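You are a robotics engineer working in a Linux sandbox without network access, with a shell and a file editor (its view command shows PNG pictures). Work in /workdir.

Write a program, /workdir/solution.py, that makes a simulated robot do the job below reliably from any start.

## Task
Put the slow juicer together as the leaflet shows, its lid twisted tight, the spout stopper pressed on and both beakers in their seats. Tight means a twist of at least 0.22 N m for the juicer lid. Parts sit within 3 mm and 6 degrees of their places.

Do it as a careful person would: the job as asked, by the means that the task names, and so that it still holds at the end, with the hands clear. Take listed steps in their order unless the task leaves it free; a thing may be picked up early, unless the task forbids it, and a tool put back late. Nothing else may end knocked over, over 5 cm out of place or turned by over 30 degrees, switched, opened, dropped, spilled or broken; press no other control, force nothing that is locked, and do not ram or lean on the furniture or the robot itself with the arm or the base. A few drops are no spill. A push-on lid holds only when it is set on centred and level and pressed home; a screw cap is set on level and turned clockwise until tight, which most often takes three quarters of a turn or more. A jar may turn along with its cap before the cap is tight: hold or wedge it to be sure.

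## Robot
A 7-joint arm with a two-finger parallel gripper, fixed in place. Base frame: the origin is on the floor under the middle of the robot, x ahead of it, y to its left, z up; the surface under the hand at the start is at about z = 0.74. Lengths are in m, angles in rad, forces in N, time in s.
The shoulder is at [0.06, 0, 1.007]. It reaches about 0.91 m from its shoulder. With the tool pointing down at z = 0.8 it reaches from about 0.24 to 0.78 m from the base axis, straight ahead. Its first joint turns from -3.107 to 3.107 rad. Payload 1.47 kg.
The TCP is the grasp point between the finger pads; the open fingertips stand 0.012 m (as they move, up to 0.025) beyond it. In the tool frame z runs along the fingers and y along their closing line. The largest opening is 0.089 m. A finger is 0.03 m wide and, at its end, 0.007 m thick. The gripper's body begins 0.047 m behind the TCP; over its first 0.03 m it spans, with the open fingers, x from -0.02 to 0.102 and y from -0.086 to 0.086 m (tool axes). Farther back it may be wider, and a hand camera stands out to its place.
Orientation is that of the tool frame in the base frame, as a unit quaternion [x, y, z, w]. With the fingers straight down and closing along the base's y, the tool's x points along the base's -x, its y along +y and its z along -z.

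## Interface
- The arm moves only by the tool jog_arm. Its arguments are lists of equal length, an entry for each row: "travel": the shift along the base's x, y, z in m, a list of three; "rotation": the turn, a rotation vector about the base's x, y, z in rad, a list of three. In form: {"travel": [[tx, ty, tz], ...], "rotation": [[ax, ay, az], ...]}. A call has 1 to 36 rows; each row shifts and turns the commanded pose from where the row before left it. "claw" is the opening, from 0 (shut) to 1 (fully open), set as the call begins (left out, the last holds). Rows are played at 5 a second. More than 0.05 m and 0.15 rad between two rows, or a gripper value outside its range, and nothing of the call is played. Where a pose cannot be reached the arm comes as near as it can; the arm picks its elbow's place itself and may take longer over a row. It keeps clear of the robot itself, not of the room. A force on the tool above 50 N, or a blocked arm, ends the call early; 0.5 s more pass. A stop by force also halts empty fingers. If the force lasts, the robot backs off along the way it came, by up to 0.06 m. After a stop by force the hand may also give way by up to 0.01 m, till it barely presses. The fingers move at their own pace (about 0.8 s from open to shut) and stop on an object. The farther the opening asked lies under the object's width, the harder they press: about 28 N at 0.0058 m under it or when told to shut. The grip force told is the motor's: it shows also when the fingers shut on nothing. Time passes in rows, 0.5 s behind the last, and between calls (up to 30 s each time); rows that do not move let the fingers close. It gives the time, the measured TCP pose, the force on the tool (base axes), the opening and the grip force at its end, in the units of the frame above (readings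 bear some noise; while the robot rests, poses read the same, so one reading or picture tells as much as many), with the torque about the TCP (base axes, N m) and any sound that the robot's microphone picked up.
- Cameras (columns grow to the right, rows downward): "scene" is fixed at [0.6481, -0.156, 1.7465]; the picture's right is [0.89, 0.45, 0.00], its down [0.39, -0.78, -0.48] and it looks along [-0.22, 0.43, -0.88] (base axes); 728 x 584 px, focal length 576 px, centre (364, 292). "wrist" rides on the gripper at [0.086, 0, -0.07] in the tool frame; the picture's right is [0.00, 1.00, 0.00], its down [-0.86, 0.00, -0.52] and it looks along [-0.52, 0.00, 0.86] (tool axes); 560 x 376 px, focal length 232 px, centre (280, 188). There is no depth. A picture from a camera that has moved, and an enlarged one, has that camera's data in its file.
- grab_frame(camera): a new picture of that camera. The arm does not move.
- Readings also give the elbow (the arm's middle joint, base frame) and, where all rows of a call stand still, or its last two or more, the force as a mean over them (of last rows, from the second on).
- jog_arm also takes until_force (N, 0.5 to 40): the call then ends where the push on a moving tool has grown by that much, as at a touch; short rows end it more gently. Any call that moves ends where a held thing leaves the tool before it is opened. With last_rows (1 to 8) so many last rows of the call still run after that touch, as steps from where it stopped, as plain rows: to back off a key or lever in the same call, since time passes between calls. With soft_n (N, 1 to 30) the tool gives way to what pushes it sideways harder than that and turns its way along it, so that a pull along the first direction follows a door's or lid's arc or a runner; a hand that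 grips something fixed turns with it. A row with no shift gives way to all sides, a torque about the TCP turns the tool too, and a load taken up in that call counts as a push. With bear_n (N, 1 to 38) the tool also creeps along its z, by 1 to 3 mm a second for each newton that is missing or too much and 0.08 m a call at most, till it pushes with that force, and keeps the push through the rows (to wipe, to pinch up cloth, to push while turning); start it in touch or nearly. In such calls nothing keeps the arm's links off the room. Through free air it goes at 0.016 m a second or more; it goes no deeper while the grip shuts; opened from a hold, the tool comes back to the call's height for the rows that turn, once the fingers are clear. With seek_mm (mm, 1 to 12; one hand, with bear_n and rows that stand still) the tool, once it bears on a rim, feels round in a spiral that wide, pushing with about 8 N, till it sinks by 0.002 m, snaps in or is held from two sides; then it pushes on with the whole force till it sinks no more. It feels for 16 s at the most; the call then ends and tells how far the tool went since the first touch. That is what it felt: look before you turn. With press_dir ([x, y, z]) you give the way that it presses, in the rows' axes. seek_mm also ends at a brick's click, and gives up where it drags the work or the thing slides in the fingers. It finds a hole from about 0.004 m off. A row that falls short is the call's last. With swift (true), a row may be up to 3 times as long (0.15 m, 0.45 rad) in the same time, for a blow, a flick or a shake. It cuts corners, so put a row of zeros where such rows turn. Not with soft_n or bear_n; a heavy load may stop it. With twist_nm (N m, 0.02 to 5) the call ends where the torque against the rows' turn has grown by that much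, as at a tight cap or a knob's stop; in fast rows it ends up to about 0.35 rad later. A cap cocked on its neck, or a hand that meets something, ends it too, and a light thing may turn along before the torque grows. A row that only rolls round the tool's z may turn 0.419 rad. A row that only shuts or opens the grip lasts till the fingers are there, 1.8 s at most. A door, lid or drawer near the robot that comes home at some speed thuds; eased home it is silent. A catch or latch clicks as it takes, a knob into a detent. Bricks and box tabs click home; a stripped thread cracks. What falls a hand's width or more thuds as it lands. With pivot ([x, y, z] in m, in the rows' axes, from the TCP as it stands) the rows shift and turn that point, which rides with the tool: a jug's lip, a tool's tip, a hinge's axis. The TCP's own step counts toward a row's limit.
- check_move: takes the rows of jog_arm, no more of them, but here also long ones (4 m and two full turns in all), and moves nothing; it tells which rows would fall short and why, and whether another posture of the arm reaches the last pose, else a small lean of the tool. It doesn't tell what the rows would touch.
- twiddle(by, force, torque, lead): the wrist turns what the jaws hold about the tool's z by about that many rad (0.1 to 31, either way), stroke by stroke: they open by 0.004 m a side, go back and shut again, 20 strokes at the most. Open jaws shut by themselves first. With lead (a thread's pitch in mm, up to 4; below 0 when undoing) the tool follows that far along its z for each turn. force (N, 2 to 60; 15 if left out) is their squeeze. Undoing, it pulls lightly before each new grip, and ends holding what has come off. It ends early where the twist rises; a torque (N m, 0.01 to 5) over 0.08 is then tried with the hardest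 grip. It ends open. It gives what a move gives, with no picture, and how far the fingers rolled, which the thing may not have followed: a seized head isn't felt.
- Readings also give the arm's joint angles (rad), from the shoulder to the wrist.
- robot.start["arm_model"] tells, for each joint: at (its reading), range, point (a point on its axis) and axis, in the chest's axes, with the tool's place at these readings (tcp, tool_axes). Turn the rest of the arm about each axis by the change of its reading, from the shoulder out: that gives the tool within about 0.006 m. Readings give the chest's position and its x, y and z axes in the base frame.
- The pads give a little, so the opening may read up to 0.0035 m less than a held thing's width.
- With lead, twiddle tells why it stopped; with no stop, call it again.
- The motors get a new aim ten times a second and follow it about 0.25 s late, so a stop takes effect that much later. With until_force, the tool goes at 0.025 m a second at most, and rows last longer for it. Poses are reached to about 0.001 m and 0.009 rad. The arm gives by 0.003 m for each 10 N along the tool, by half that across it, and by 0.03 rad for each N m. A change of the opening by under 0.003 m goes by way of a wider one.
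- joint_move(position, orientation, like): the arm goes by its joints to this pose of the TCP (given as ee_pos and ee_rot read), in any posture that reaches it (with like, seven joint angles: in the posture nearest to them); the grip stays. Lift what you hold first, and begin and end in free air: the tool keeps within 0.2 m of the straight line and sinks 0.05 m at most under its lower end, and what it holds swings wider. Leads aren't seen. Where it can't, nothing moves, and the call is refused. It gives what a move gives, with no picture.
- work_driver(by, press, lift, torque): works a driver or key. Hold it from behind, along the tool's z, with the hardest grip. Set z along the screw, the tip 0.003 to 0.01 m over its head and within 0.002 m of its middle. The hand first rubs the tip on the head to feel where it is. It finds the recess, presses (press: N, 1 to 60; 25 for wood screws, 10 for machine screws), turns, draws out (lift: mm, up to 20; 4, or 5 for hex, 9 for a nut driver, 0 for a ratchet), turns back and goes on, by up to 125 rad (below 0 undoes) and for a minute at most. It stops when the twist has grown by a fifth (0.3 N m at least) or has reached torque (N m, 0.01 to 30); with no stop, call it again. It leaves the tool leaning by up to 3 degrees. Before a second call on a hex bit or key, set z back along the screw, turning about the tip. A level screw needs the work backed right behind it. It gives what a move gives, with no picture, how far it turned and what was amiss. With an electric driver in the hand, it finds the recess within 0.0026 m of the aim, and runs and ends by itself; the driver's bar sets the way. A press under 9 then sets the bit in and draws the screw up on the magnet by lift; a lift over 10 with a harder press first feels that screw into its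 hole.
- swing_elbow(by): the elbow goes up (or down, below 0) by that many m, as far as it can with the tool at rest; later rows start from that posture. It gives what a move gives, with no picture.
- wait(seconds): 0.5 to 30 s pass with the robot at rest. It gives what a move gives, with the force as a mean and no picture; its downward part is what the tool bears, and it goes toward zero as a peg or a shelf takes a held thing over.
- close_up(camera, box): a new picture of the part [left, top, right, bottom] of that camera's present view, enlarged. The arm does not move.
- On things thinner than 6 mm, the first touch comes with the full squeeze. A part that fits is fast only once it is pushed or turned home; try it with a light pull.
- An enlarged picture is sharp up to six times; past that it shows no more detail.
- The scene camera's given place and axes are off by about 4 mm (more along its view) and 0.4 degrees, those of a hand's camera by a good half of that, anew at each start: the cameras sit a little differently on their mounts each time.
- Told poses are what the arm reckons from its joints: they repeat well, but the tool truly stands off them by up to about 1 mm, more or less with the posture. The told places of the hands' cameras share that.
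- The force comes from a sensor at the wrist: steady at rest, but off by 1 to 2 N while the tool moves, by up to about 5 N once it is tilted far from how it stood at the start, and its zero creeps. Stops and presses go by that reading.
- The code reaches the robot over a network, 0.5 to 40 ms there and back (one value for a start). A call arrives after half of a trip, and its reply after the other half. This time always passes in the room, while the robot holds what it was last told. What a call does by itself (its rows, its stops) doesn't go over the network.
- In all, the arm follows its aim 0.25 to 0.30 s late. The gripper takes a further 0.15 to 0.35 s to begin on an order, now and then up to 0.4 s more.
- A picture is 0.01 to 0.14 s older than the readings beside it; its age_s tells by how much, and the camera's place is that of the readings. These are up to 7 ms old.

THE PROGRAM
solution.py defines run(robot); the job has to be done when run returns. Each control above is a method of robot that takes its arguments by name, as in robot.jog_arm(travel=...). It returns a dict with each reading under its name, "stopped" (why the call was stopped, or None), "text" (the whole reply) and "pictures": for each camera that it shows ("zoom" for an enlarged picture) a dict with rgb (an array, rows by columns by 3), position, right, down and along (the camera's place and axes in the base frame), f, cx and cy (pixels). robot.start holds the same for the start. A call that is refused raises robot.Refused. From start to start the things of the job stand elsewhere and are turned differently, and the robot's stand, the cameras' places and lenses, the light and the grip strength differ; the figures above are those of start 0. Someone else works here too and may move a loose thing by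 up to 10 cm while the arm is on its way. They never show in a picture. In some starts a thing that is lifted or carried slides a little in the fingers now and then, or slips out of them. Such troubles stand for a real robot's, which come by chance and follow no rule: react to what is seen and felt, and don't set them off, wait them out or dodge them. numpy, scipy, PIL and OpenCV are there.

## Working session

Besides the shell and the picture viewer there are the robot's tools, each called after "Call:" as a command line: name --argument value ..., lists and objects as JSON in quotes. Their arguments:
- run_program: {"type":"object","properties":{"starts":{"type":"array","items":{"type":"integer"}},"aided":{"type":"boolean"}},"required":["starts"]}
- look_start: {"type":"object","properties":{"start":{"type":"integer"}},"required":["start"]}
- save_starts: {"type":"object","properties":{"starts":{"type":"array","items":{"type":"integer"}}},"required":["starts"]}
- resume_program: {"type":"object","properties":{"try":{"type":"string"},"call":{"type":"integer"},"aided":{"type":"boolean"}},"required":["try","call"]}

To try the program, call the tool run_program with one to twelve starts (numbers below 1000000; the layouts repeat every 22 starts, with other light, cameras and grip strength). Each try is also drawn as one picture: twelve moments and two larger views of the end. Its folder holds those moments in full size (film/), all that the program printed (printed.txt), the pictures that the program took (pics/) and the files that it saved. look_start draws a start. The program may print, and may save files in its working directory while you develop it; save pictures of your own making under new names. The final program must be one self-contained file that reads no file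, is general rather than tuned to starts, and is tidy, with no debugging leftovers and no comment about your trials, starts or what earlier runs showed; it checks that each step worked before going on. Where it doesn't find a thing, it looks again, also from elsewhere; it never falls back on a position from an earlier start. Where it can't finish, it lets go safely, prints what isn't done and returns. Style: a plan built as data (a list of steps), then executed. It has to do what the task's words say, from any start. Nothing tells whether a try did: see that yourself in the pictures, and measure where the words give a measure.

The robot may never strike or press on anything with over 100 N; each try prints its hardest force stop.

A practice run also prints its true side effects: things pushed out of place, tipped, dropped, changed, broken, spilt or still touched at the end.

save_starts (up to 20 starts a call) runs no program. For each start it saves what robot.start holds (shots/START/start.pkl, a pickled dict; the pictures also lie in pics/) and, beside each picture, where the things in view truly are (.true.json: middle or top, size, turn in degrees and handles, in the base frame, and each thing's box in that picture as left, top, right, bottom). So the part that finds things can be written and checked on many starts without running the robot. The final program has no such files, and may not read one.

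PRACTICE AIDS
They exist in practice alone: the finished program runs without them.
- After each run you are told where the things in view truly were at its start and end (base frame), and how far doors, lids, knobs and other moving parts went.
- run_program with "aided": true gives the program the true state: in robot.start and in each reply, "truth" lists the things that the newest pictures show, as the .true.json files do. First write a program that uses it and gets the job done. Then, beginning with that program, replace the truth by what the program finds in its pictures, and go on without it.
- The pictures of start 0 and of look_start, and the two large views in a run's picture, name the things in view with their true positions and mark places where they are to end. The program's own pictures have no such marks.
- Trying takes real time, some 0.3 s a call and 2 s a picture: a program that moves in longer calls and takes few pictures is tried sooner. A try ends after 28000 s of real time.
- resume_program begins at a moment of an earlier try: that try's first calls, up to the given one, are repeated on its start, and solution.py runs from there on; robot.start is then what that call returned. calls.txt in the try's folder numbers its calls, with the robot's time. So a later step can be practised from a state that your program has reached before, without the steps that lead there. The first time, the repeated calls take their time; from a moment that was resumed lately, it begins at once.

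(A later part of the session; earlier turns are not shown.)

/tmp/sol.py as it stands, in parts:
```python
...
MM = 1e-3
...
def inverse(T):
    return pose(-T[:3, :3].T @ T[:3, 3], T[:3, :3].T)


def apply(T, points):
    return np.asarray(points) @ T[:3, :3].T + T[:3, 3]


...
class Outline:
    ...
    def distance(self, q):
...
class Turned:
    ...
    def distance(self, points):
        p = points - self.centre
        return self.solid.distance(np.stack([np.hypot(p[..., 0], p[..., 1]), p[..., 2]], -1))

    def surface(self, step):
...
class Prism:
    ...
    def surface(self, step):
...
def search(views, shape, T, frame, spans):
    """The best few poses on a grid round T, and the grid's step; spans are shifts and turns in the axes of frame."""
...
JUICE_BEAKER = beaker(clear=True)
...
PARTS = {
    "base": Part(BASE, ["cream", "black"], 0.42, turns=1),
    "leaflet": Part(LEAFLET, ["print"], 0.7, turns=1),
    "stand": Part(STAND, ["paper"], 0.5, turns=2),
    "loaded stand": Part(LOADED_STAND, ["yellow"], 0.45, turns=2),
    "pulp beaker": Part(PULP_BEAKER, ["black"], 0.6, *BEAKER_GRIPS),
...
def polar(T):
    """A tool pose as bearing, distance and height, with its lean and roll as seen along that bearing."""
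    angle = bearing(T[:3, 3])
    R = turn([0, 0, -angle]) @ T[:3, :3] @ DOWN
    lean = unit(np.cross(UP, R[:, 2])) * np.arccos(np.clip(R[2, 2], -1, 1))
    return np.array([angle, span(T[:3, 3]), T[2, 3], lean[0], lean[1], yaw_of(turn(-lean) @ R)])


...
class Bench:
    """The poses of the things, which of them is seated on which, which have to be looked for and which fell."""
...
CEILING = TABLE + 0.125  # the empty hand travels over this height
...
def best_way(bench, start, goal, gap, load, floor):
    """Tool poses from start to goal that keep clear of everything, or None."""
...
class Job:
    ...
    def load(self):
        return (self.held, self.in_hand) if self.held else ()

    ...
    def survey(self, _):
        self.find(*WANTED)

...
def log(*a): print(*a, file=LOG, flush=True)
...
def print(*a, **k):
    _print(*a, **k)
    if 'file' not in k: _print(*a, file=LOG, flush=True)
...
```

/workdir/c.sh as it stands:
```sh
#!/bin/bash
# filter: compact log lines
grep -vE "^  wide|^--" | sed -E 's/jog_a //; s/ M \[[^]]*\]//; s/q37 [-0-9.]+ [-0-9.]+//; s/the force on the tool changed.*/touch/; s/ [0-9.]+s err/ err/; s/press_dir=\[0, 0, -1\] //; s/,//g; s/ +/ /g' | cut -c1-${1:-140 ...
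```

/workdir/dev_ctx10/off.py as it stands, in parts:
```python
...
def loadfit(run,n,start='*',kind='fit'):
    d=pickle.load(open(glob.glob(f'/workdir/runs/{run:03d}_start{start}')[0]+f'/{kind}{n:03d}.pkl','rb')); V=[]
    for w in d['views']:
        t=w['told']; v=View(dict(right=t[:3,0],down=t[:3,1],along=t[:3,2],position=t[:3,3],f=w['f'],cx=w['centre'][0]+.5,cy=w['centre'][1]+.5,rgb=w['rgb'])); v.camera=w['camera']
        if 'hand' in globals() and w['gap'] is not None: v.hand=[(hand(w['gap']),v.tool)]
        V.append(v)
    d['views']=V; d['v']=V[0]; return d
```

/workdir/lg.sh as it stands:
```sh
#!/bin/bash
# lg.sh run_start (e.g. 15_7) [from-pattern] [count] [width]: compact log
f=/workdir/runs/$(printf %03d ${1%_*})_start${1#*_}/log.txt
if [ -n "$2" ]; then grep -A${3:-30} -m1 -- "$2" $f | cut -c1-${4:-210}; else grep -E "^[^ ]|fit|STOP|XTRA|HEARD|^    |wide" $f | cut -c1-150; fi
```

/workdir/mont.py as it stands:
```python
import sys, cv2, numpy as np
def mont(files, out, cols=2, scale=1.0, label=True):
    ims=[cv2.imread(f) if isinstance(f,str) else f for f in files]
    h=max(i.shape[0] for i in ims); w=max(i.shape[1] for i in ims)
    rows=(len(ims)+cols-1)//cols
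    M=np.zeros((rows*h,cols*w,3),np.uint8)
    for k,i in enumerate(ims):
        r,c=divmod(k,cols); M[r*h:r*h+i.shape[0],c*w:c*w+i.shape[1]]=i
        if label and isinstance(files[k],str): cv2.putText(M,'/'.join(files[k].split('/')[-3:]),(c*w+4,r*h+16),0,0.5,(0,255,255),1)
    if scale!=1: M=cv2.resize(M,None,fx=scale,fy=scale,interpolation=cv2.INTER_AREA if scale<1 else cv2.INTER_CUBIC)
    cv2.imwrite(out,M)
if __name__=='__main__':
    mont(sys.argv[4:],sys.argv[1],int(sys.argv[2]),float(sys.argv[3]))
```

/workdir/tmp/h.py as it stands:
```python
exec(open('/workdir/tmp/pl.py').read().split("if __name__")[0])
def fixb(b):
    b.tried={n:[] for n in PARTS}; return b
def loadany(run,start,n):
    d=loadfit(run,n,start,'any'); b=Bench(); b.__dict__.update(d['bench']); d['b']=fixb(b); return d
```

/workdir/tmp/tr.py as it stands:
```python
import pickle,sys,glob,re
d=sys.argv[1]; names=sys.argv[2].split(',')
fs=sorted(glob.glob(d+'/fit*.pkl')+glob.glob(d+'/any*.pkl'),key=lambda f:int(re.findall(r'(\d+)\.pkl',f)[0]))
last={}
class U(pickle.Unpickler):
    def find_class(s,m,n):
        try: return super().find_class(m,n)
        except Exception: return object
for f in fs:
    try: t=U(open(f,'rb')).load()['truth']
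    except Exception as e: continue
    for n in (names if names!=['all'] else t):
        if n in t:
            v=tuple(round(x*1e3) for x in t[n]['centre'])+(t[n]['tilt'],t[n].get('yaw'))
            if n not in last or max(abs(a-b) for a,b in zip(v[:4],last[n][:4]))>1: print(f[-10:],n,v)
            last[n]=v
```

```bash
cd /workdir; cat > tmp/w1.py <<'E'
exec(open('/workdir/tmp/h.py').read())
st=pickle.load(open('runs/031_start20/state5.pkl','rb')); b=Bench(); b.__dict__.update(st['bench'])
f46=loadfit(31,46,20,'fit'); f47=loadfit(31,47,20,'fit')
t0=f46['views'][0].tool; t1=f47['views'][0].tool
start=t0.copy(); start[:3,3]=[.1325,.7107,.8403]
inh=inverse(t1)@f47['T']
print(polar(start).round(2),polar(t1).round(2))
way=best_way(b,start,t1,0.071,('juice beaker',inh),CEILING)
for T in way:
    pts=apply(T@inh,JUICE_BEAKER.surface(4*MM))
    d={n:PARTS[n].shape.distance(apply(inverse(P),pts)).min() for n,P in b.poses.items() if n!='juice beaker'}
    n=min(d,key=d.get); print((T[:3,3]*1e3).round(),polar(T)[3:].round(2),n,round(d[n]*1e3))
E
python tmp/w1.py; grep -E "^ *(80|81|82) " runs/031_start20/calls.txt
```

```text
[ 1.47  0.71  0.84  0.01 -0.14  0.1 ] [ 0.57  0.6   0.91  0.14 -0.06  1.17]
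[133. 711. 842.] [ 0.01 -0.14  0.1 ] bowl 74
[159. 703. 842.] [ 0.02 -0.14  0.15] bowl 53
[184. 694. 842.] [ 0.02 -0.13  0.19] bowl 37
[217. 693. 842.] [ 0.03 -0.13  0.25] bowl 34
[242. 682. 842.] [ 0.03 -0.13  0.29] bowl 29
[265. 671. 842.] [ 0.04 -0.12  0.33] bowl 31
[281. 650. 842.] [ 0.04 -0.12  0.37] bowl 34
[295. 627. 842.] [ 0.05 -0.12  0.41] lid 41
[309. 604. 842.] [ 0.05 -0.11  0.45] lid 38
[330. 590. 842.] [ 0.06 -0.11  0.49] lid 50
[351. 574. 844.] [ 0.06 -0.11  0.54] pulp beaker 48
[354. 572. 857.] [ 0.06 -0.11  0.55] pulp beaker 44
[361. 566. 884.] [ 0.07 -0.11  0.56] pulp beaker 37
[367. 561. 911.] [ 0.07 -0.11  0.58] pulp beaker 33
[371. 558. 924.] [ 0.07 -0.1   0.58] pulp beaker 36
[382. 533. 925.] [ 0.07 -0.1   0.63] pulp beaker 26
[400. 515. 925.] [ 0.08 -0.1   0.67] pulp beaker 25
[417. 497. 955.] [ 0.08 -0.1   0.72] base 44
[434. 479. 955.] [ 0.09 -0.09  0.77] base 29
[457. 469. 982.] [ 0.09 -0.09  0.81] base 47
[472. 450. 982.] [ 0.1  -0.09  0.86] base 30
[486. 430. 982.] [ 0.11 -0.08  0.91] base 25
[499. 410. 982.] [ 0.11 -0.08  0.95] base 25
[511. 389. 982.] [ 0.12 -0.08  1.  ] base 25
[523. 368. 982.] [ 0.12 -0.07  1.04] base 27
[533. 347. 982.] [ 0.13 -0.07  1.09] base 38
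[550. 335. 955.] [ 0.13 -0.07  1.13] base 25
[567. 322. 955.] [ 0.14 -0.06  1.17] base 31
[567. 322. 944.] [ 0.14 -0.06  1.17] base 23
[567. 322. 922.] [ 0.14 -0.06  1.17] base 14
[567. 322. 912.] [ 0.14 -0.06  1.17] base 14
80 121.9 s jog_arm
81 130.0 s jog_arm
82 131.0 s wait
```

```bash
cd /workdir; python tmp/tr.py runs/031_start20 "bowl,lid,base,pulp beaker" | head -12; grep -E "fit[0-9]+ (bowl|lid)|review" runs/031_start20/log.txt | head -8 | ./c.sh
```

```text
fit001.pkl bowl (326, 624, 767, 0, 140.0)
fit001.pkl lid (206, 542, 790, 0, -46.0)
fit001.pkl base (497, 408, 815, 0, -50.0)
fit001.pkl pulp beaker (599, -43, 780, 0, 108.0)
fit038.pkl pulp beaker (429, 490, 880, 0, -138.0)
fit041.pkl pulp beaker (428, 490, 801, 0, -138.0)
fit044.pkl pulp beaker (429, 490, 793, 0, -138.0)
fit047.pkl bowl (351, 611, 767, 0, 137.0)
fit086.pkl bowl (497, 407, 943, 0, -50.0)
fit089.pkl bowl (498, 407, 924, 0, -50.0)
fit092.pkl bowl (499, 406, 890, 0, -50.0)
fit094.pkl bowl (499, 406, 882, 0, -50.0)
 fit23 bowl 0.38 d [-0.6 -0.6 4.9] [0.0 0.0 -0.5] at [205.5 539.3 4.9] err [-120.3 -82.7 5.4] tilt 0/0.0 yaw 140.0/85.4
 fit33 lid 0.56 d [-1.3 -3.1 -1.1] [0.0 0.0 0.0] at [204.4 539.9 -1.1] err [-1.5 -2.1 -1.1] tilt 0/0.0
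 fit82 bowl 0.25 d [-1.7 -1.1 0.0] [0.0 0.0 -4.8] at [206.5 537.5 0.0] err [-144.2 -71.5 0.5] tilt 0/0.0 yaw 137.0/80.7
 fit83 bowl 0.52 d [0.9 0.8 -1.6] [0.0 0.0 -6.3] at [351.5 608.0 -1.6] err [-1.0 -1.6 -1.1] tilt 0/0.0 yaw 137.0/136.9
 fit84 bowl 0.54 d [-0.3 -0.4 -0.2] [0.0 0.0 0.1] at [352.1 608.1 -0.2] err [-0.4 -1.5 0.3] tilt 0/0.0 yaw 137.0/137.0
 fit85 bowl 0.54 d [-0.1 0.0 -0.1] [0.0 0.0 -0.2] at [352.1 608.0 -0.3] err [-0.4 -1.6 0.2] tilt 0/0.0 yaw 137.0/136.8
 fit86 bowl 0.47 d [-0.0 -0.0 -0.2] [0.4 0.0 0.3] at [496.2 407.2 175.6] err [0.3 -1.5 0.1] tilt 0/0.5 yaw -50.0/-50.4
 fit87 bowl 0.47 d [-0.0 -0.0 0.1] [-0.0 -0.0 0.1] at [496.2 407.3 175.5] err [0.3 -1.5 0.0] tilt 0/0.5 yaw -50.0/-50.4
```

```bash
cd /workdir; cat > tmp/sv.py <<'E'
import glob,re,collections,numpy as np
exec(open('/workdir/tmp/h.py').read())
Tr=collections.defaultdict(list); Fa=collections.defaultdict(list); seen=set()
for f in sorted(glob.glob('runs/0[23][0-9]_start*/log.txt')):
    s=open(f).read(); m=re.search(r'== 3 survey.*?== 4',s,re.S); st=f.split('/')[1][9:]
    if not m or st in seen: continue
    seen.add(st)
    for x in re.finditer(r'fit\d+ ([a-z ]+) (\d\.\d+) d .*? at \[(.*?)\] \S+ err \[(.*?)\](.*)',m[0]):
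        e=np.linalg.norm([float(v) for v in x[4].split()][:2]); n=x[1]; y=re.search(r'yaw (\S+)/(\S+)',x[5])
        bad=e>8 or (n=='bowl' and abs((float(y[1])-float(y[2])+180)%360-180)>8)
        (Fa if bad else Tr)[n].append((round(float(x[2])/PARTS[n].seen,2),st,round(e)))
print(len(seen))
for n in Tr: print(n,len(Tr[n]),'true low',[v[:2] for v in sorted(Tr[n])[:4]],'med',np.median([v[0] for v in Tr[n]]),'| false',len(Fa[n]),sorted(Fa[n])[-4:])
E
python tmp/sv.py
```

```text
56
pulp beaker 56 true low [(1.28, '51'), (1.3, '38'), (1.32, '16'), (1.32, '34')] med 1.43 | false 38 [(0.7, '23', 119), (0.7, '39', 171), (0.7, '67', 120), (0.72, '35', 269)]
juice beaker 56 true low [(1.36, '30'), (1.36, '56'), (1.4, '28'), (1.4, '34')] med 1.62 | false 32 [(0.45, '38', 148), (0.45, '44', 260), (0.45, '60', 18), (0.48, '50', 399)]
sieve 56 true low [(1.25, '69'), (1.29, '57'), (1.33, '47'), (1.33, '56')] med 1.45 | false 19 [(0.42, '46', 662), (0.45, '24', 657), (0.45, '68', 657), (0.55, '46', 659)]
bowl 55 true low [(1.46, '51'), (1.46, '54'), (1.49, '29'), (1.49, '30')] med 1.66 | false 5 [(0.74, '39', 206), (0.8, '58', 217), (0.83, '32', 244), (1.09, '20', 146)]
stopper 56 true low [(1.13, '67'), (1.15, '30'), (1.16, '34'), (1.25, '26')] med 1.37 | false 0 []
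gate 14 true low [(0.77, '23'), (0.77, '26'), (0.8, '26'), (0.87, '15')] med 1.04 | false 26 [(0.82, '22', 15), (0.83, '22', 19), (1.12, '22', 365), (1.32, '22', 366)]
ring 57 true low [(0.95, '51'), (1.0, '29'), (1.02, '54'), (1.02, '85')] med 1.35 | false 0 []
cage 56 true low [(1.24, '51'), (1.29, '29'), (1.31, '30'), (1.31, '61')] med 1.45 | false 0 []
lid 58 true low [(0.42, '70'), (0.68, '41'), (1.26, '34'), (1.29, '85')] med 1.47 | false 44 [(0.71, '53', 239), (0.71, '75', 239), (0.79, '55', 212), (0.84, '77', 214)]
pusher 55 true low [(1.18, '24'), (1.26, '30'), (1.28, '36'), (1.28, '70')] med 1.48 | false 30 [(0.6, '77', 185), (0.62, '39', 545), (0.64, '55', 192), (1.02, '55', 157)]
basket 56 true low [(1.14, '34'), (1.16, '61'), (1.16, '85'), (1.18, '20')] med 1.3 | false 19 [(0.44, '41', 235), (0.46, '63', 378), (0.48, '63', 232), (0.5, '34', 244)]
auger 57 true low [(1.0, '85'), (1.19, '24'), (1.19, '33'), (1.22, '34')] med 1.44 | false 1 [(0.53, '36', 372)]
hopper 56 true low [(1.25, '30'), (1.27, '61'), (1.31, '22'), (1.33, '66')] med 1.58 | false 3 [(0.15, '59', 45), (0.2, '15', 46), (0.44, '74', 440)]
```

```bash
cd /workdir; P=runs/030_start85/pics; ls $P | grep png | awk -F_ '$1>262 && $1<345' | tr '\n' ' '; ./lg.sh 31_85 "== 16" 60 | ./c.sh 140 | grep -v swing | grep -B14 -A8 "not seen"
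```

```text
263_scene.png 265_zoom.png 272_zoom.png 275_zoom.png 279_zoom.png 286_wrist.png 290_zoom.png 293_zoom.png 297_zoom.png 300_scene.png 302_zoom.png 304_scene.png 306_zoom.png 309_wrist.png 310_zoom.png 313_scene.png 315_zoom.png 317_scene.png 319_zoom.png 326_zoom.png 329_zoom.png 336_zoom.png 338_scene.png 340_zoom.png 342_scene.png 344_zoom.png  fit163 lid 0.49 d [-0.5 -0.5 -0.2] [0.0 -0.0 0.0] at [482.2 379.7 161.6] err [1.3 -2.3 -0.4] tilt 0/0.0
 #387 t=635.9 n=1 [508.5 344.9 1050.0] F [0.1 1.2 -0.6] gap 4.0 26.2 
 #388 t=636.9 n=2 [508.5 345.2 1050.2] F [-0.1 1.6 -0.8] gap 4.0 25.2 
 #389 t=639.4 n=12 until_force=4 [509.6 345.2 1034.2] F [1.0 1.4 0.1] gap 4.0 25.7 STOP row 10: touch
 lowered 4.26
 fit164 hopper 0.82 d [-0.2 -0.0 3.1] [-0.1 -1.4 0.2] at [480.9 380.4 248.8] err [1.2 -2.4 -0.2] tilt 1/1.0
 fit165 hopper 0.82 d [-0.0 -0.0 0.1] [-0.0 -0.1 -0.0] at [480.8 380.4 248.8] err [1.1 -2.4 -0.2] tilt 1/1.1
 #392 t=642.6 n=1 claw=0.17 [509.5 345.3 1034.2] F [-0.1 1.6 -0.1] gap 14.8 0.0 
 #393 t=643.9 n=4 [523.3 326.1 1059.7] F [-0.3 1.6 -0.5] gap 14.8 0.0 
 fit166 hopper 0.65 d [0.2 0.4 1.9] [-0.5 -0.1 -0.0] at [482.2 380.1 249.0] err [2.0 -2.7 1.0] tilt 0/0.5
 seated [0.22 0.4 1.91] lean 0.5 share 0.65
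 #396 t=650.2 n=22 [481.7 381.2 1082.1] F [-0.7 0.5 0.7] gap 14.8 0.0 
 fit167 hopper 0.53 d [0.2 3.7 0.8] [0.5 -0.2 0.0] at [480.1 382.7 247.9] err [0.1 -0.5 -0.1] tilt 0/0.6
 seated [0.17 3.69 0.83] lean 0.6 share 0.53
set in hopper: the hopper is not seen in its seat
 #399 t=657.5 n=24 claw=0.17 [443.7 410.6 1076.8] F [-0.2 -1.3 1.1] gap 14.8 0.0 
 fit168 hopper 0.85 d [-0.2 0.8 0.0] [0.0 -0.0 -0.0] at [479.4 383.1 247.9] err [-0.6 -0.1 -0.1] tilt 0/0.6
 #403 t=661.1 n=2 until_force=8 [424.1 424.4 1058.6] F [0.1 -1.1 0.6] gap 14.8 0.2 
 fit169 hopper 0.78 d [0.2 0.4 -0.0] [0.0 -0.0 0.0] at [479.1 383.5 247.9] err [-0.8 0.3 -0.1] tilt 0/0.6
 #407 t=663.4 n=1 [429.1 421.5 1051.9] F [-0.2 -0.7 1.0] gap 14.8 0.1 
 #408 t=665.4 n=7 until_force=5 [443.2 412.4 1032.7] F [0.0 -1.4 1.0] gap 14.8 0.0 
 #409 t=666.5 n=1 claw=0.00 [443.1 411.5 1033.6] F [1.4 -2.5 3.5] gap 4.4 26.5 
 #410 t=668.4 n=7 until_force=10 [442.1 411.9 1067.2] F [-0.2 -0.9 0.4] gap 4.4 25.7 
```

```bash
cd /workdir; P=runs/030_start85/pics; python mont.py tmp/m.png 3 0.75 $P/265_zoom.png $P/272_zoom.png $P/275_zoom.png $P/279_zoom.png $P/290_zoom.png $P/306_zoom.png; cat runs/02[1368]_start*/log.txt runs/031*/log.txt | grep -E "^(set in|press on|tighten|measure|survey|spot)" | sed -E 's/row [0-9]+/row/' | grep -v "on purpose" | sort | uniq -c | sort -rn | head -40
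```

```text
      8 set in ring: there is no way to grasp the ring
      8 set in gate: there is no way to grasp the gate
      7 set in cage: there is no way to grasp the cage
      5 set in gate: stopped in row: the held thing left the tool
      5 measure base: the base is no longer where it was seen
      4 press on stopper: the stopper is nowhere to be seen
      3 set in pulp beaker: the pulp beaker is nowhere to be seen
      3 set in juice beaker: the juice beaker does not sit in the fingers as it should
      3 press on stopper: there is no way to grasp the stopper
      2 set in ring: the ring could not be picked up for its seat
      2 set in ring: stopped in row: the held thing left the tool
      2 set in pulp beaker: the pulp beaker does not sit in the fingers as it should
      2 set in pulp beaker: stopped in row: the held thing left the tool
      2 set in hopper: the hopper does not go into its seat
      2 set in hopper: stopped in row: the held thing left the tool
      2 set in gate: out of patience
      2 press on stopper: something is in the way
      2 press on stopper: out of patience
      1 set in sieve: stopped in row: the held thing left the tool
      1 set in ring: out of patience
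      1 set in lid: stopped in row: the held thing left the tool
      1 set in juice beaker: the arm fell short of its goal
      1 set in juice beaker: stopped in row: the held thing left the tool
      1 set in hopper: the hopper is not seen in its seat
      1 set in gate: the gate could not be picked up for its seat
      1 set in gate: the fingers did not close on the gate
      1 set in cage: stopped in row: the held thing left the tool
      1 set in bowl: the bowl does not go into its seat
      1 set in bowl: stopped in row: the held thing left the tool
      1 set in basket: stopped in row: the held thing left the tool
      1 set in auger: the auger slipped out of the fingers
      1 set in auger: the auger does not go into its seat
      1 set in auger: stopped in row: the held thing left the tool
      1 press on stopper: stopped in row: the held thing left the tool
```

View /workdir/tmp/m.png

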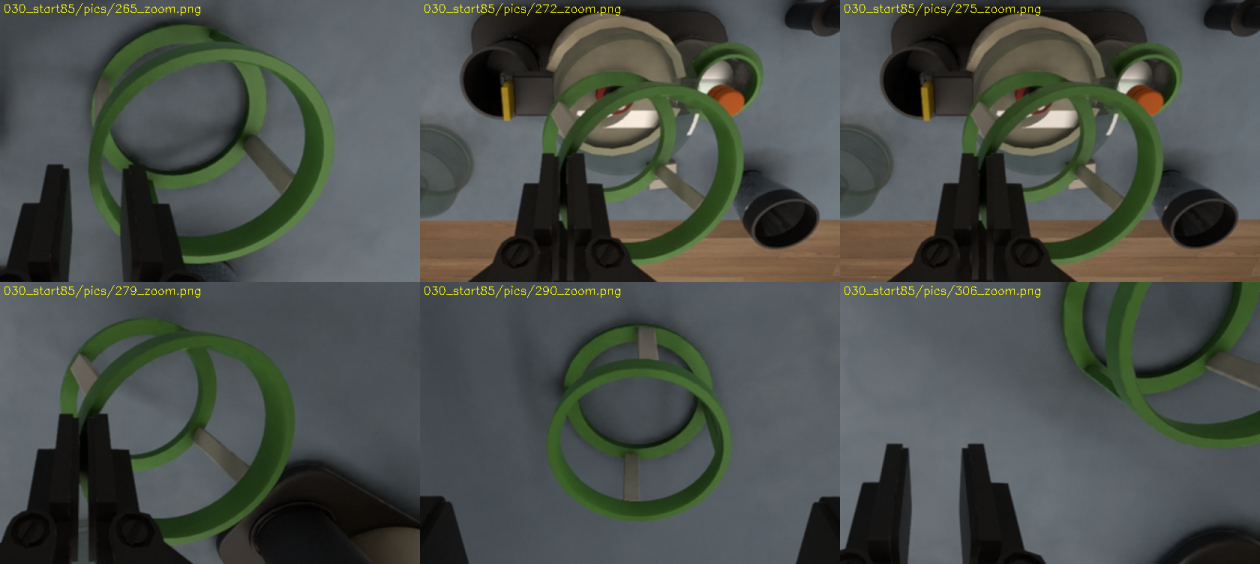

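```bash
cd /workdir; wc -l dev/*.py; cat dev/job.py
```

```text
    26 dev/aid.py
   226 dev/arm.py
   142 dev/bench.py
    47 dev/drop.py
   269 dev/geom.py
    19 dev/head.py
   201 dev/hunt.py
   516 dev/job.py
    35 dev/lay.py
     6 dev/lib.py
    41 dev/off.py
    58 dev/parts.py
    89 dev/plan.py
    20 dev/small.py
    69 dev/spy.py
   200 dev/vision.py
   311 dev/ways.py
    36 dev/x0.py
    26 dev/x1.py
  2337 total


# ---------------------------------------------------------------- the job

# Bearing and distance of the places on the table that the hand's camera looks down on in a search.
LOOKOUTS = [(0.75, 0.6), (0.3, 0.56), (1.2, 0.56), (0.75, 0.44), (-0.1, 0.65), (1.6, 0.65), (0.5, 0.68), (1.0, 0.68)]
FAIR = 0.75  # the merit of a sighting that will do when there is no better one
ATTEMPTS = 10
PATIENCE = 1200  # s after which a step is not begun again
TWIST = 0.38  # N m, well over what counts as tight


class Job:
    """Does the steps of the plan; each action of the plan is a method of the same name."""

    def __init__(self, robot):
        self.arm = Arm(robot)
        self.bench = Bench()
        self.held = self.grasp = self.in_hand = None
        self.way_out = None

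    # ---- moving

    @property
    def load(self):
        return (self.held, self.in_hand) if self.held else ()

    def travel(self, goal, floor=CEILING, **how):
        """Goes to a pose by a free way. Where the hand is hemmed in, it first edges toward more room."""
        gap = max(self.arm.gap, how.get("claw", 0) * FULL_GAP)
        for _ in range(3):
            way = best_way(self.bench, self.arm.aim, goal, gap, self.load, floor)
            if way is not None:
                if self.arm.follow(way, **how):
                    raise Trouble("something is in the way")
                return self.arm.raise_elbow()
            steps = [shifted(self.arm.aim, 0.025 * np.r_[side, 0.5]) for side in COMPASS]
            self.arm.line(max(steps, key=lambda T: clearance(self.bench, T, gap, self.load).min() - (not reachable(T))),
                          5 * MM, until_force=8)
        raise Trouble("there is no free way for the arm")

    def approach(self, goal, **how):
        self.travel(goal, TABLE, until_force=8, **how)

    def hover(self, tool, height, **how):
        """Goes over this pose, with the lowest point of the hand and its load at this height."""
        points = np.r_[hand(0).surface(12 * MM), carried_by(self.load)]
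        self.travel(within_reach(tool, tool[2, 3] + height - apply(tool, points)[:, 2].min()), **how)

    def overlook(self, angle, distance):
        self.travel(from_polar(angle, np.clip(distance - 0.1, 0.34, 0.58), TABLE + 0.42, lean_y=-0.54), TABLE + 0.2)

    # ---- seeing

    def look_at(self, *names, margin=0.0):
        if self.held:
            self.bench.poses[self.held] = self.arm.tool @ self.in_hand
        return self.picture([(name, self.bench.poses[name]) for name in names], margin)

    def picture(self, things, margin):
        points = np.concatenate([apply(T, PARTS[name].shape.surface(8 * MM)) for name, T in things])
        view = self.arm.look(np.concatenate([points + margin * np.r_[way, 0] for way in COMPASS[::4]]))
        if self.held:
            self.bench.poses[self.held] = view.tool @ self.in_hand
        return view

    def sightings(self, wide, name, closer=True):
        """Where a wide view's colours suggest a standing thing: how well its edges bear that out, and its pose."""
        looks = "loaded stand" if PARTS[name].rest else name
        part = PARTS[looks]
        shift = max(15 * MM, part.shape.radius / 4.5)
        spans = np.array([shift, shift, 0, 0, 0, 0.25 if part.turns == 1 else 0.4])
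        for guess in candidates(wide, self.bench, name):
            view = self.picture([(looks, guess)], shift) if closer else wide
            T, share = max((self.bench.fit([view], looks, guess @ upright((0, 0, 0), angle), ROUGHLY, spans)
                            for angle in (np.arange(4) * np.pi / 4 if part.turns == 2 else [0])), key=itemgetter(1))
            if name == "base" and angle_between(T, self.bench.poses.get(name, T)) > np.pi / 2:
                T = T @ HALF_TURN
            if not self.bench.is_taken(name, T):
                yield share / part.seen, levelled(T, guess[2, 3])

    def examinations(self, wide, name, visited):
        """The like for a part that may lie any way up, on the table or on other things; no place is visited twice."""
        shape, home = PARTS[name].shape, self.bench.home(name)
        places = [(apply(guess, shape.middle), 0.02) for guess in candidates(wide, self.bench, name)]
        last = self.bench.middle(name) if name in self.bench.poses else None
        if last is not None:
            places.insert(1, (np.r_[last[:2], TABLE + 0.04], 0.05))
        if home is not None:
            over_seat = last is not None and np.linalg.norm((last - home[:3, 3])[:2]) < 0.06
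            places.insert(0 if over_seat else len(places), (apply(home, shape.middle) + 0.025 * UP, 0.05))
        for middle, spread in places:
            for _ in range(2):
                if any(np.linalg.norm(middle - old) < 6 * MM for old in visited):
                    break
                visited.append(middle)
                views = []
                for tool in viewpoints(self.bench, middle, 0.19 + shape.radius):
                    self.travel(tool, claw=1.0)
                    views.append(self.arm.look(middle + (shape.radius + spread + 0.02) * np.r_[np.eye(3), -np.eye(3)]))
                merit, T = any_pose(views, self.bench, name, middle, spread) if len(views) > 1 else (0, None)
                if merit > 0.95:
                    yield merit, T
                if merit > 0.6:
                    middle, spread = apply(T, shape.middle), 0.02

    def find(self, *names):
        """Searches for the lost ones of these things, first near where they were last, then lying any way up."""
        def lost():
            return sorted((name for name in names if name in self.bench.lost), key=self.bench.fallen.__contains__)

        last = [self.bench.middle(name) for name in lost() if name in self.bench.poses]
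        best, visited = {name: (FAIR, None) for name in names}, {name: [] for name in names}
        for _ in range(2):
            for lookout in [(bearing(p), span(p)) for p in last] + LOOKOUTS:
                if not lost():
                    return
                self.overlook(*lookout)
                wide = self.arm.look()
                for name in lost():
                    fallen = name in self.bench.fallen
                    guesses = self.examinations(wide, name, visited[name]) if fallen else self.sightings(wide, name)
                    for merit, T in guesses:
                        best[name] = max(best[name], (merit, T), key=MERIT)
                        if merit >= 1:
                            self.bench.found(name, T)
                            break
            for name in lost():
                if PARTS[name].grips and name not in self.bench.fallen:
                    self.bench.fallen.add(name)
                    best[name] = FAIR, None
                elif best[name][1] is None:
                    raise Trouble(f"the {name} is nowhere to be seen")
                else:
                    self.bench.found(name, best[name][1])

    def track(self, view, name, shift):
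        """Updates a loose thing from a view; gives how far it stands from where it was thought to be.

        One view tells less of a lying part than the three did that found it, so it counts only if the part has moved.
        """
        old, points = self.bench.poses[name], PARTS[name].shape.surface(8 * MM)
        T, share = self.bench.fit([view], name, old, ON_TABLE, np.array([shift, shift, 0, 0, 0, 0.2]))
        moved = np.linalg.norm(apply(T, points) - apply(old, points), axis=1).max()
        if share < (0.85 if standing(old) else 0.6) * PARTS[name].seen or (moved > 6 * MM and not standing(old)):
            self.bench.lose(name)
            self.find(name)
            return np.inf
        if not standing(old):
            return 0
        self.bench.move(name, T)
        return moved

    def is_unchanged(self, name, margin, slack):
        """Tells whether a part and the things round it are still where they were seen, and finds those that are not."""
        self.bench.review(self.arm.overview(), name)
        moved = self.track(self.look_at(name, margin=margin), name, 0.8 * slack)
        unchanged = moved < slack and not self.bench.lost
        self.find(*WANTED)
        return unchanged

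    def check_hold(self, view):
        """Measures how the part sits in the fingers: it slides downward, and it may swing, above all in a pinch."""
        closing, steep, T = view.tool[:3, 1], self.grasp.steep, view.tool @ self.in_hand
        level = unit(np.cross(UP, closing))
        frame = pose(apply(view.tool, [0, 0, fingertip(self.arm.gap) - self.grasp.pivot]),
                     np.c_[level, closing, np.cross(level, closing)])

        def fit(start, sigmas, shifts, turns):
            return self.bench.fit([view], self.held, start, sigmas, np.r_[np.multiply(shifts, MM), turns], frame)

        if self.grasp.pinch:
            searches = [((2, 0, 12), (0, 0.8, 0.15)), ((0, 1, 12), (0.06, 0, 0.15)), ((2, 1, 1), (0.03, 0.15, 0.06))]
            for shifts, turns in searches[not steep:]:
                T, share = fit(T, SWUNG, shifts, turns)
        else:
            slid = fit(T, SLID + np.eye(6)[0] * steep * MM, (2 * steep, 0, max(12, self.grasp.depth / MM)), (0, 0, 0))
            swung = fit(T, SWUNG, (2, 0, 12), (0, 0.8 if steep else 0.15, 0))
            T, share = swung if swung[1] > slid[1] + 0.12 else slid
        seen = share >= 0.7 * PARTS[self.held].seen
        if seen:
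            self.in_hand, self.bench.poses[self.held] = inverse(view.tool) @ T, T
        return seen

    def check_seat(self, step):
        """Tells whether the part is seen in its seat, in doubt from two sides, and notes where it is seen."""
        name, part = step.part, PARTS[step.part]
        home = self.bench.poses[name] = nearest_turn(name, self.bench.seat(step), self.bench.poses[name])
        views = []
        for sigmas, shift in ((IN_SEAT, 0), (NEAR_SEAT, 4 * MM)):
            if views:
                roll = polar(self.arm.aim)[5]
                self.hover(straight_over(home, roll - np.copysign(1.8, roll)),
                           max(self.bench.top(), home[2, 3] + part.shape.height) + 0.03)
            views.append(self.look_at(name, step.carrier))
            T, share = self.bench.fit(views, name, home, sigmas, np.array([shift, shift, 6 * MM + shift, 0, 0, 0]))
            off = np.linalg.norm(apply(T, part.shape.middle) - apply(home, part.shape.middle))
            self.note("seated", (inverse(home) @ T)[:3, 3], f"lean {np.degrees(lean_of(T)):.1f} share {share:.2f}")
            if share >= 0.8 * part.seen and off < 2 * MM + shift / 4 and angle_between(home, T) < 0.08:
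                self.bench.poses[name] = levelled(T, home[2, 3])
                return True
        self.bench.poses[name] = T
        if share < 0.8 * part.seen:
            self.bench.fell(name, home)
        return False

    # ---- handling

    def holds(self):
        return bool(self.held) and -4.5 * MM < self.arm.gap - self.grasp.width < 2.5 * MM and self.arm.gap > 1 * MM

    def take_hold(self, name, grasp, T):
        """Goes down round the part from just over it and shuts the fingers."""
        self.way_out = self.arm.aim
        self.arm.line(backed(T @ grasp.pose, grasp, 6 * MM))
        if self.arm.line(T @ grasp.pose, 4 * MM, until_force=5):
            self.bench.fell(name, T)
            raise Trouble(f"the fingers met something on their way round the {name}")
        self.arm.claw(0)
        self.held, self.grasp, self.in_hand = name, grasp, inverse(self.arm.tool) @ T
        self.in_hand[1, 3] = inverse(grasp.pose)[1, 3]
        if not self.holds():
            raise Trouble(f"the fingers did not close on the {name}")

    def let_go(self):
        self.bench.poses[self.held] = self.arm.tool @ self.in_hand
        self.held = self.way_out = None
        self.arm.claw(self.grasp.opening)
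        self.arm.line(backed(self.arm.aim, self.grasp, 15 * MM), 0.01)

    def pick(self, name, grasp, T, rise):
        """Looks twice on the way to the part and lifts it; tells whether all stayed as it had been seen."""
        low, high = PARTS[name].shape.heights(T)
        self.bench.tried[name].append(T @ grasp.pose)
        self.bench.poses[name] = T
        self.hover(T @ grasp.pose, max(CEILING, high + 0.025), claw=grasp.opening / FULL_GAP)
        if not self.is_unchanged(name, 20 * MM, 15 * MM):
            return False
        T = nearest_turn(name, self.bench.poses[name], T)
        self.approach(backed(T @ grasp.pose, grasp, 15 * MM))
        if not self.is_unchanged(name, 5 * MM, 5 * MM):
            return False
        self.take_hold(name, grasp, nearest_turn(name, self.bench.poses[name], T))
        self.way_out = None
        if low < TABLE + 8 * MM:
            self.arm.line(shifted(self.arm.aim, LIFT * UP), 0.012)
        elif self.arm.line(shifted(self.arm.aim, max(LIFT, rise) * UP), 5 * MM, until_force=10):
            self.let_go()
            self.bench.fell(name, self.bench.poses[name])
            raise Trouble(f"the {name} is stuck")
        if not self.holds():
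            raise Trouble(f"the {name} slipped out of the fingers")
        return True

    def fetch(self, step):
        """Picks a part up to bring it to its seat; where no grasp serves for both, it is righted or moved first."""
        name, rise = step.part, step.entry * MM + 5 * MM
        for _ in range(ATTEMPTS):
            self.find(name)
            choices = seating_grasps(name, self.bench.poses[name])
            grasp, T = best_grasp(self.bench, name, choices, [(self.bench.seat(step), rise)])
            if grasp is None:
                self.move_aside(name, rise)
            elif self.pick(name, grasp, T, rise):
                return
        raise Trouble(f"the {name} could not be picked up for its seat")

    def move_aside(self, name, rise):
        grasp, T = best_grasp(self.bench, name, moving_grasps(name))
        if grasp is None and PARTS[name].shape.radius < 0.03:
            grasp, T = best_grasp(self.bench, name, skew_grasps(name, self.bench.poses[name]))
        if grasp is None:
            self.bench.fell(name, self.bench.poses[name])
            raise Trouble(f"there is no way to grasp the {name}")
        if self.pick(name, grasp, T, rise):
            self.put_aside()

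    def put_aside(self):
        """Sets the held part down on a free spot of the table, as upright as the grasp allows."""
        name = self.held
        for _ in range(3):
            grasp = self.grasp._replace(pose=inverse(self.in_hand))
            grasp = grasp if rank_of(name, grasp) <= rank_of(name, self.grasp) else self.grasp
            spot, before = best_spot(self.bench, name, grasp), self.in_hand
            self.hover(spot @ grasp.pose, TABLE + 0.07)
            seen = self.check_hold(self.look_at(name, margin=0.025 * grasp.steep))
            if angle_between(before, self.in_hand) < 0.15:
                break
        tool = spot @ grasp.pose
        drop = PARTS[name].shape.heights(tool @ self.in_hand)[0] - TABLE
        self.approach(shifted(tool, (max(-drop, 0) + 15 * MM) * UP))
        self.arm.line(shifted(tool, -(drop + 8 * MM) * UP), 2.5 * MM, until_force=4)
        self.let_go()
        T = self.bench.poses[name]
        if seen and standing(T) and not (grasp.steep or PARTS[name].rest):
            self.bench.poses[name] = levelled(T, TABLE)
        else:
            self.bench.fell(name, T)

    def bring(self, step):
        """Brings the held part just over its seat; gives the pose that it has at home."""
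        name, rise, missed = step.part, step.entry * MM + 5 * MM, 0
        for _ in range(ATTEMPTS):
            _, home = best_pose(self.bench, name, self.grasp._replace(pose=inverse(self.in_hand)),
                                turnings(name, self.bench.seat(step)), rise)
            if home is None:
                raise Trouble(f"the {name} cannot be brought to its seat in this grasp")
            self.hover(home @ inverse(self.in_hand), max(home[2, 3] + rise + 0.02, TABLE + 0.1))
            view = self.look_at(name, "base")
            if not self.check_hold(view):
                raise Trouble(f"the {name} does not sit in the fingers as it should")
            if self.track(view, "base", 8 * MM) > 10 * MM:
                continue
            home = nearest_turn(name, self.bench.seat(step), home)
            self.approach(shifted(home, rise * UP) @ inverse(self.in_hand))
            view = self.look_at(name, step.carrier)
            self.check_hold(view)
            T, share = self.bench.fit([view], step.carrier, self.bench.poses[step.carrier], ON_CARRIER,
                                      np.array([2 * MM, 2 * MM, 0, 0, 0, 0.05]))
            if share >= 0.7 * PARTS[step.carrier].seen:
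                self.bench.move(step.carrier, T)
                home = nearest_turn(name, self.bench.seat(step), home)
                self.arm.settle(shifted(home, rise * UP) @ inverse(self.in_hand))
                self.way_out = self.arm.aim
                return home
            missed += 1
            if missed == 3 and step.carrier in self.bench.carriers:
                self.bench.fell(step.carrier, self.bench.poses[step.carrier])
                break
        raise Trouble(f"the seat of the {name} does not stay where it was seen")

    def height_over(self, home):
        return (self.arm.tool @ self.in_hand)[2, 3] - home[2, 3]

    def lower(self, home, force):
        goal = shifted(self.arm.aim, -(self.height_over(home) + 8 * MM) * UP)
        return self.arm.line(goal, 2.5 * MM, until_force=force)

    def wiggle(self):
        """Feels for the seat in a small spiral, bearing down lightly."""
        start, share = self.arm.aim, np.linspace(0, 1, 29)[1:]
        radii, angles = 1.8 * MM * np.sin(np.pi * share ** 1.5), 7 * np.pi * share
        rows = [shifted(start, [r * np.cos(a), r * np.sin(a), 0]) for r, a in zip(radii, angles)]
        self.arm.follow(rows + [start] * 4, bear_n=3, press_dir=[0, 0, -1])

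    def insert(self, step, home):
        """Lowers the held part until it is borne at the height of its seat."""
        self.bench.tried[step.part].append(home @ inverse(self.in_hand))
        for slack in (2 * MM, 2 * MM, 5 * MM):
            touched = self.lower(home, 4)
            self.note("lowered", self.height_over(home))
            if abs(self.height_over(home)) > 2 * MM:
                self.check_hold(self.look_at(step.part))
            if touched and self.height_over(home) <= slack:
                return
            if touched:
                self.wiggle()
        raise Trouble(f"the {step.part} does not go into its seat")

    def confirm(self, step):
        if not self.check_seat(step):
            raise Trouble(f"the {step.part} is not seen in its seat")
        self.bench.carriers[step.part] = step.carrier

    def recover(self, keep):
        """After trouble: counts a part that left the fingers as lost, backs out, and sets down what is not kept."""
        if self.held and not self.holds():
            self.bench.fell(self.held, self.arm.tool @ self.in_hand)
            self.held = None
            self.arm.claw(self.grasp.opening)
        if self.held in self.bench.carriers:
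            self.let_go()
        if self.way_out is not None:
            way_out, self.way_out = self.way_out, None
            self.arm.line(way_out, 6 * MM)
        if self.held and not keep:
            self.put_aside()

    # ---- the steps

    def limber_up(self, _):
        """Turns the last joint back from the end of its range."""
        roll = self.arm.reading["joint angles"][6]
        self.arm.line(self.arm.aim @ upright((0, 0, 0), np.clip(roll, -1.8, 1.8) - roll))
        self.arm.raise_elbow()

    def spot(self, step):
        """Finds a tall thing with the scene camera, so that the arm can keep clear of it from the first move on."""
        name, overview = step.part, self.arm.overview()
        self.bench.edge = table_edge(overview)
        self.bench.review(overview)
        merit, T = max(self.sightings(overview, name, closer=False), key=MERIT, default=(0, None))
        if merit < FAIR:
            return self.find(name)
        self.bench.found(name, T)
        self.overlook(bearing(T[:3, 3]), 0.6)
        T, share = self.bench.fit([self.arm.look()], name, T, ON_TABLE, np.array([0.025, 0.025, 0, 0, 0, 0.06]))
        if share >= PARTS[name].seen:
            self.bench.move(name, T)

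    def measure(self, step):
        """Finds the camera's true place on its mount, and which way round the base stands, from four views of it."""
        name, views, poses = step.part, [], []
        self.find(name)
        T = self.bench.poses[name]
        for roll, height in ((-2.2, 0.20), (-0.75, 0.18), (0.75, 0.24), (2.2, 0.18)):
            self.hover(straight_over(T, roll), TABLE + height, claw=1.0)
            views.append(self.look_at(name, margin=0.01))
            place, share = self.bench.fit(views[-1:], name, T, ANYHOW, np.array([0.01, 0.01, 0.008, 0, 0, 0.04]))
            poses.append(place)
            if share < PARTS[name].seen:
                self.bench.lost.add(name)
                raise Trouble(f"the {name} is no longer where it was seen")
        misfit, correction, T = min((calibrate(views, PARTS[name].shape, [place @ way for place in poses], T @ way)
                                     for way in (np.eye(4), HALF_TURN)), key=itemgetter(0))
        self.note("calibrated", misfit, correction[:3, 3])
        if misfit > 0.4 * MM:
            self.bench.lost.add(name)
            raise Trouble(f"the views of the {name} do not agree")
        self.arm.correction = correction
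        self.bench.move(name, T)

    def survey(self, _):
        self.find(*WANTED)

    def set_in(self, step):
        self.find("base", step.part)
        if not (self.held or self.bench.is_home(step.part)):
            self.fetch(step)
        if self.held:
            self.insert(step, self.bring(step))
            self.let_go()
        self.confirm(step)

    def press_on(self, step):
        """A harder push than needed would lever the bowl up, so the force grows only until the snap is heard."""
        self.find("base")
        if not self.held:
            self.fetch(step)
        home = self.bring(step)
        self.arm.heard = ""
        for force in (4, 6, 9, 13):
            self.lower(home, force)
            self.note("pressed", self.height_over(home), self.arm.heard.strip())
            if "snap" in self.arm.heard.split("pop")[-1]:
                break
            self.wiggle()
        else:
            raise Trouble(f"the {step.part} does not snap on")
        self.let_go()
        self.confirm(step)
        if "snap" not in self.arm.heard.split("pop")[-1]:
            del self.bench.carriers[step.part]
            raise Trouble(f"the {step.part} came loose again")

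    def tighten(self, step):
        """Turns the part clockwise, stroke by stroke, until the twist is reached with the part down in its seat."""
        self.find(step.part)
        if apart(self.bench.poses[step.part], self.bench.seat(step)) > 7 * MM:
            self.set_in(seating(step.part))
        self.bench.carriers[step.part] = step.carrier
        for _ in range(12):
            grasp, T, angle = best_stroke(self.bench, step.part)
            self.travel(backed(T @ grasp.pose, grasp, 15 * MM), TABLE, claw=grasp.opening / FULL_GAP)
            idle = self.arm.twist
            self.take_hold(step.part, grasp, T)
            tight = False
            for share in np.diff(np.linspace(0, angle, int(angle / 0.8) + 2)):
                axis = upright((self.arm.aim @ self.in_hand)[:3, 3])
                rows = [nudged(self.arm.aim, np.r_[0, 0, 0, 0, 0, -a], axis) for a in np.linspace(0, share, 15)[1:]]
                tight = self.arm.follow(rows, bear_n=6, press_dir=[0, 0, -1],
                                        twist_nm=float(np.clip(TWIST - (self.arm.twist - idle), 0.08, TWIST)))
                self.note("twist", tight, self.height_over(self.bench.seat(step)), self.arm.twist - idle)
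                if tight:
                    break
            self.let_go()
            if tight:
                if not self.check_seat(step):
                    raise Trouble(f"the {step.part} binds before it is down")
                return
        raise Trouble(f"the {step.part} does not get tight")

    def stand_clear(self, _):
        if self.held:
            self.arm.line(shifted(self.arm.aim, -(self.arm.aim[2, 3] - TABLE) * UP), 5 * MM, until_force=4)
            self.let_go()
        self.overlook(*LOOKOUTS[0])


def carry_out(job, step, errors):
    """Does a step and tells whether it got done. After trouble it starts again, with its carrier if that came off."""
    began = job.arm.time
    for attempt in range(ATTEMPTS):
        if job.arm.time > began + PATIENCE:
            break
        upset = step.carrier in job.bench.fallen
        try:
            if step is not PLAN[-1] or attempt < 2:
                job.recover(keep=attempt % 2 == 1 and not upset)
            if upset and not carry_out(job, seating(step.carrier), errors):
                break
            getattr(job, step.action.replace(" ", "_"))(step)
            return True
        except errors as trouble:
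            print(f"{step.action} {step.part}: {trouble}")
    return False


def run(robot):
    job, errors = Job(robot), (Trouble, robot.Refused, ValueError)
    for done, step in enumerate(PLAN):
        if not carry_out(job, step, errors):
            carry_out(job, PLAN[-1], errors)
            print("Not done:", "; ".join(f"{s.action} {s.part}" for s in PLAN[done:-1]))
            return
    print("The juicer is put together.")
```

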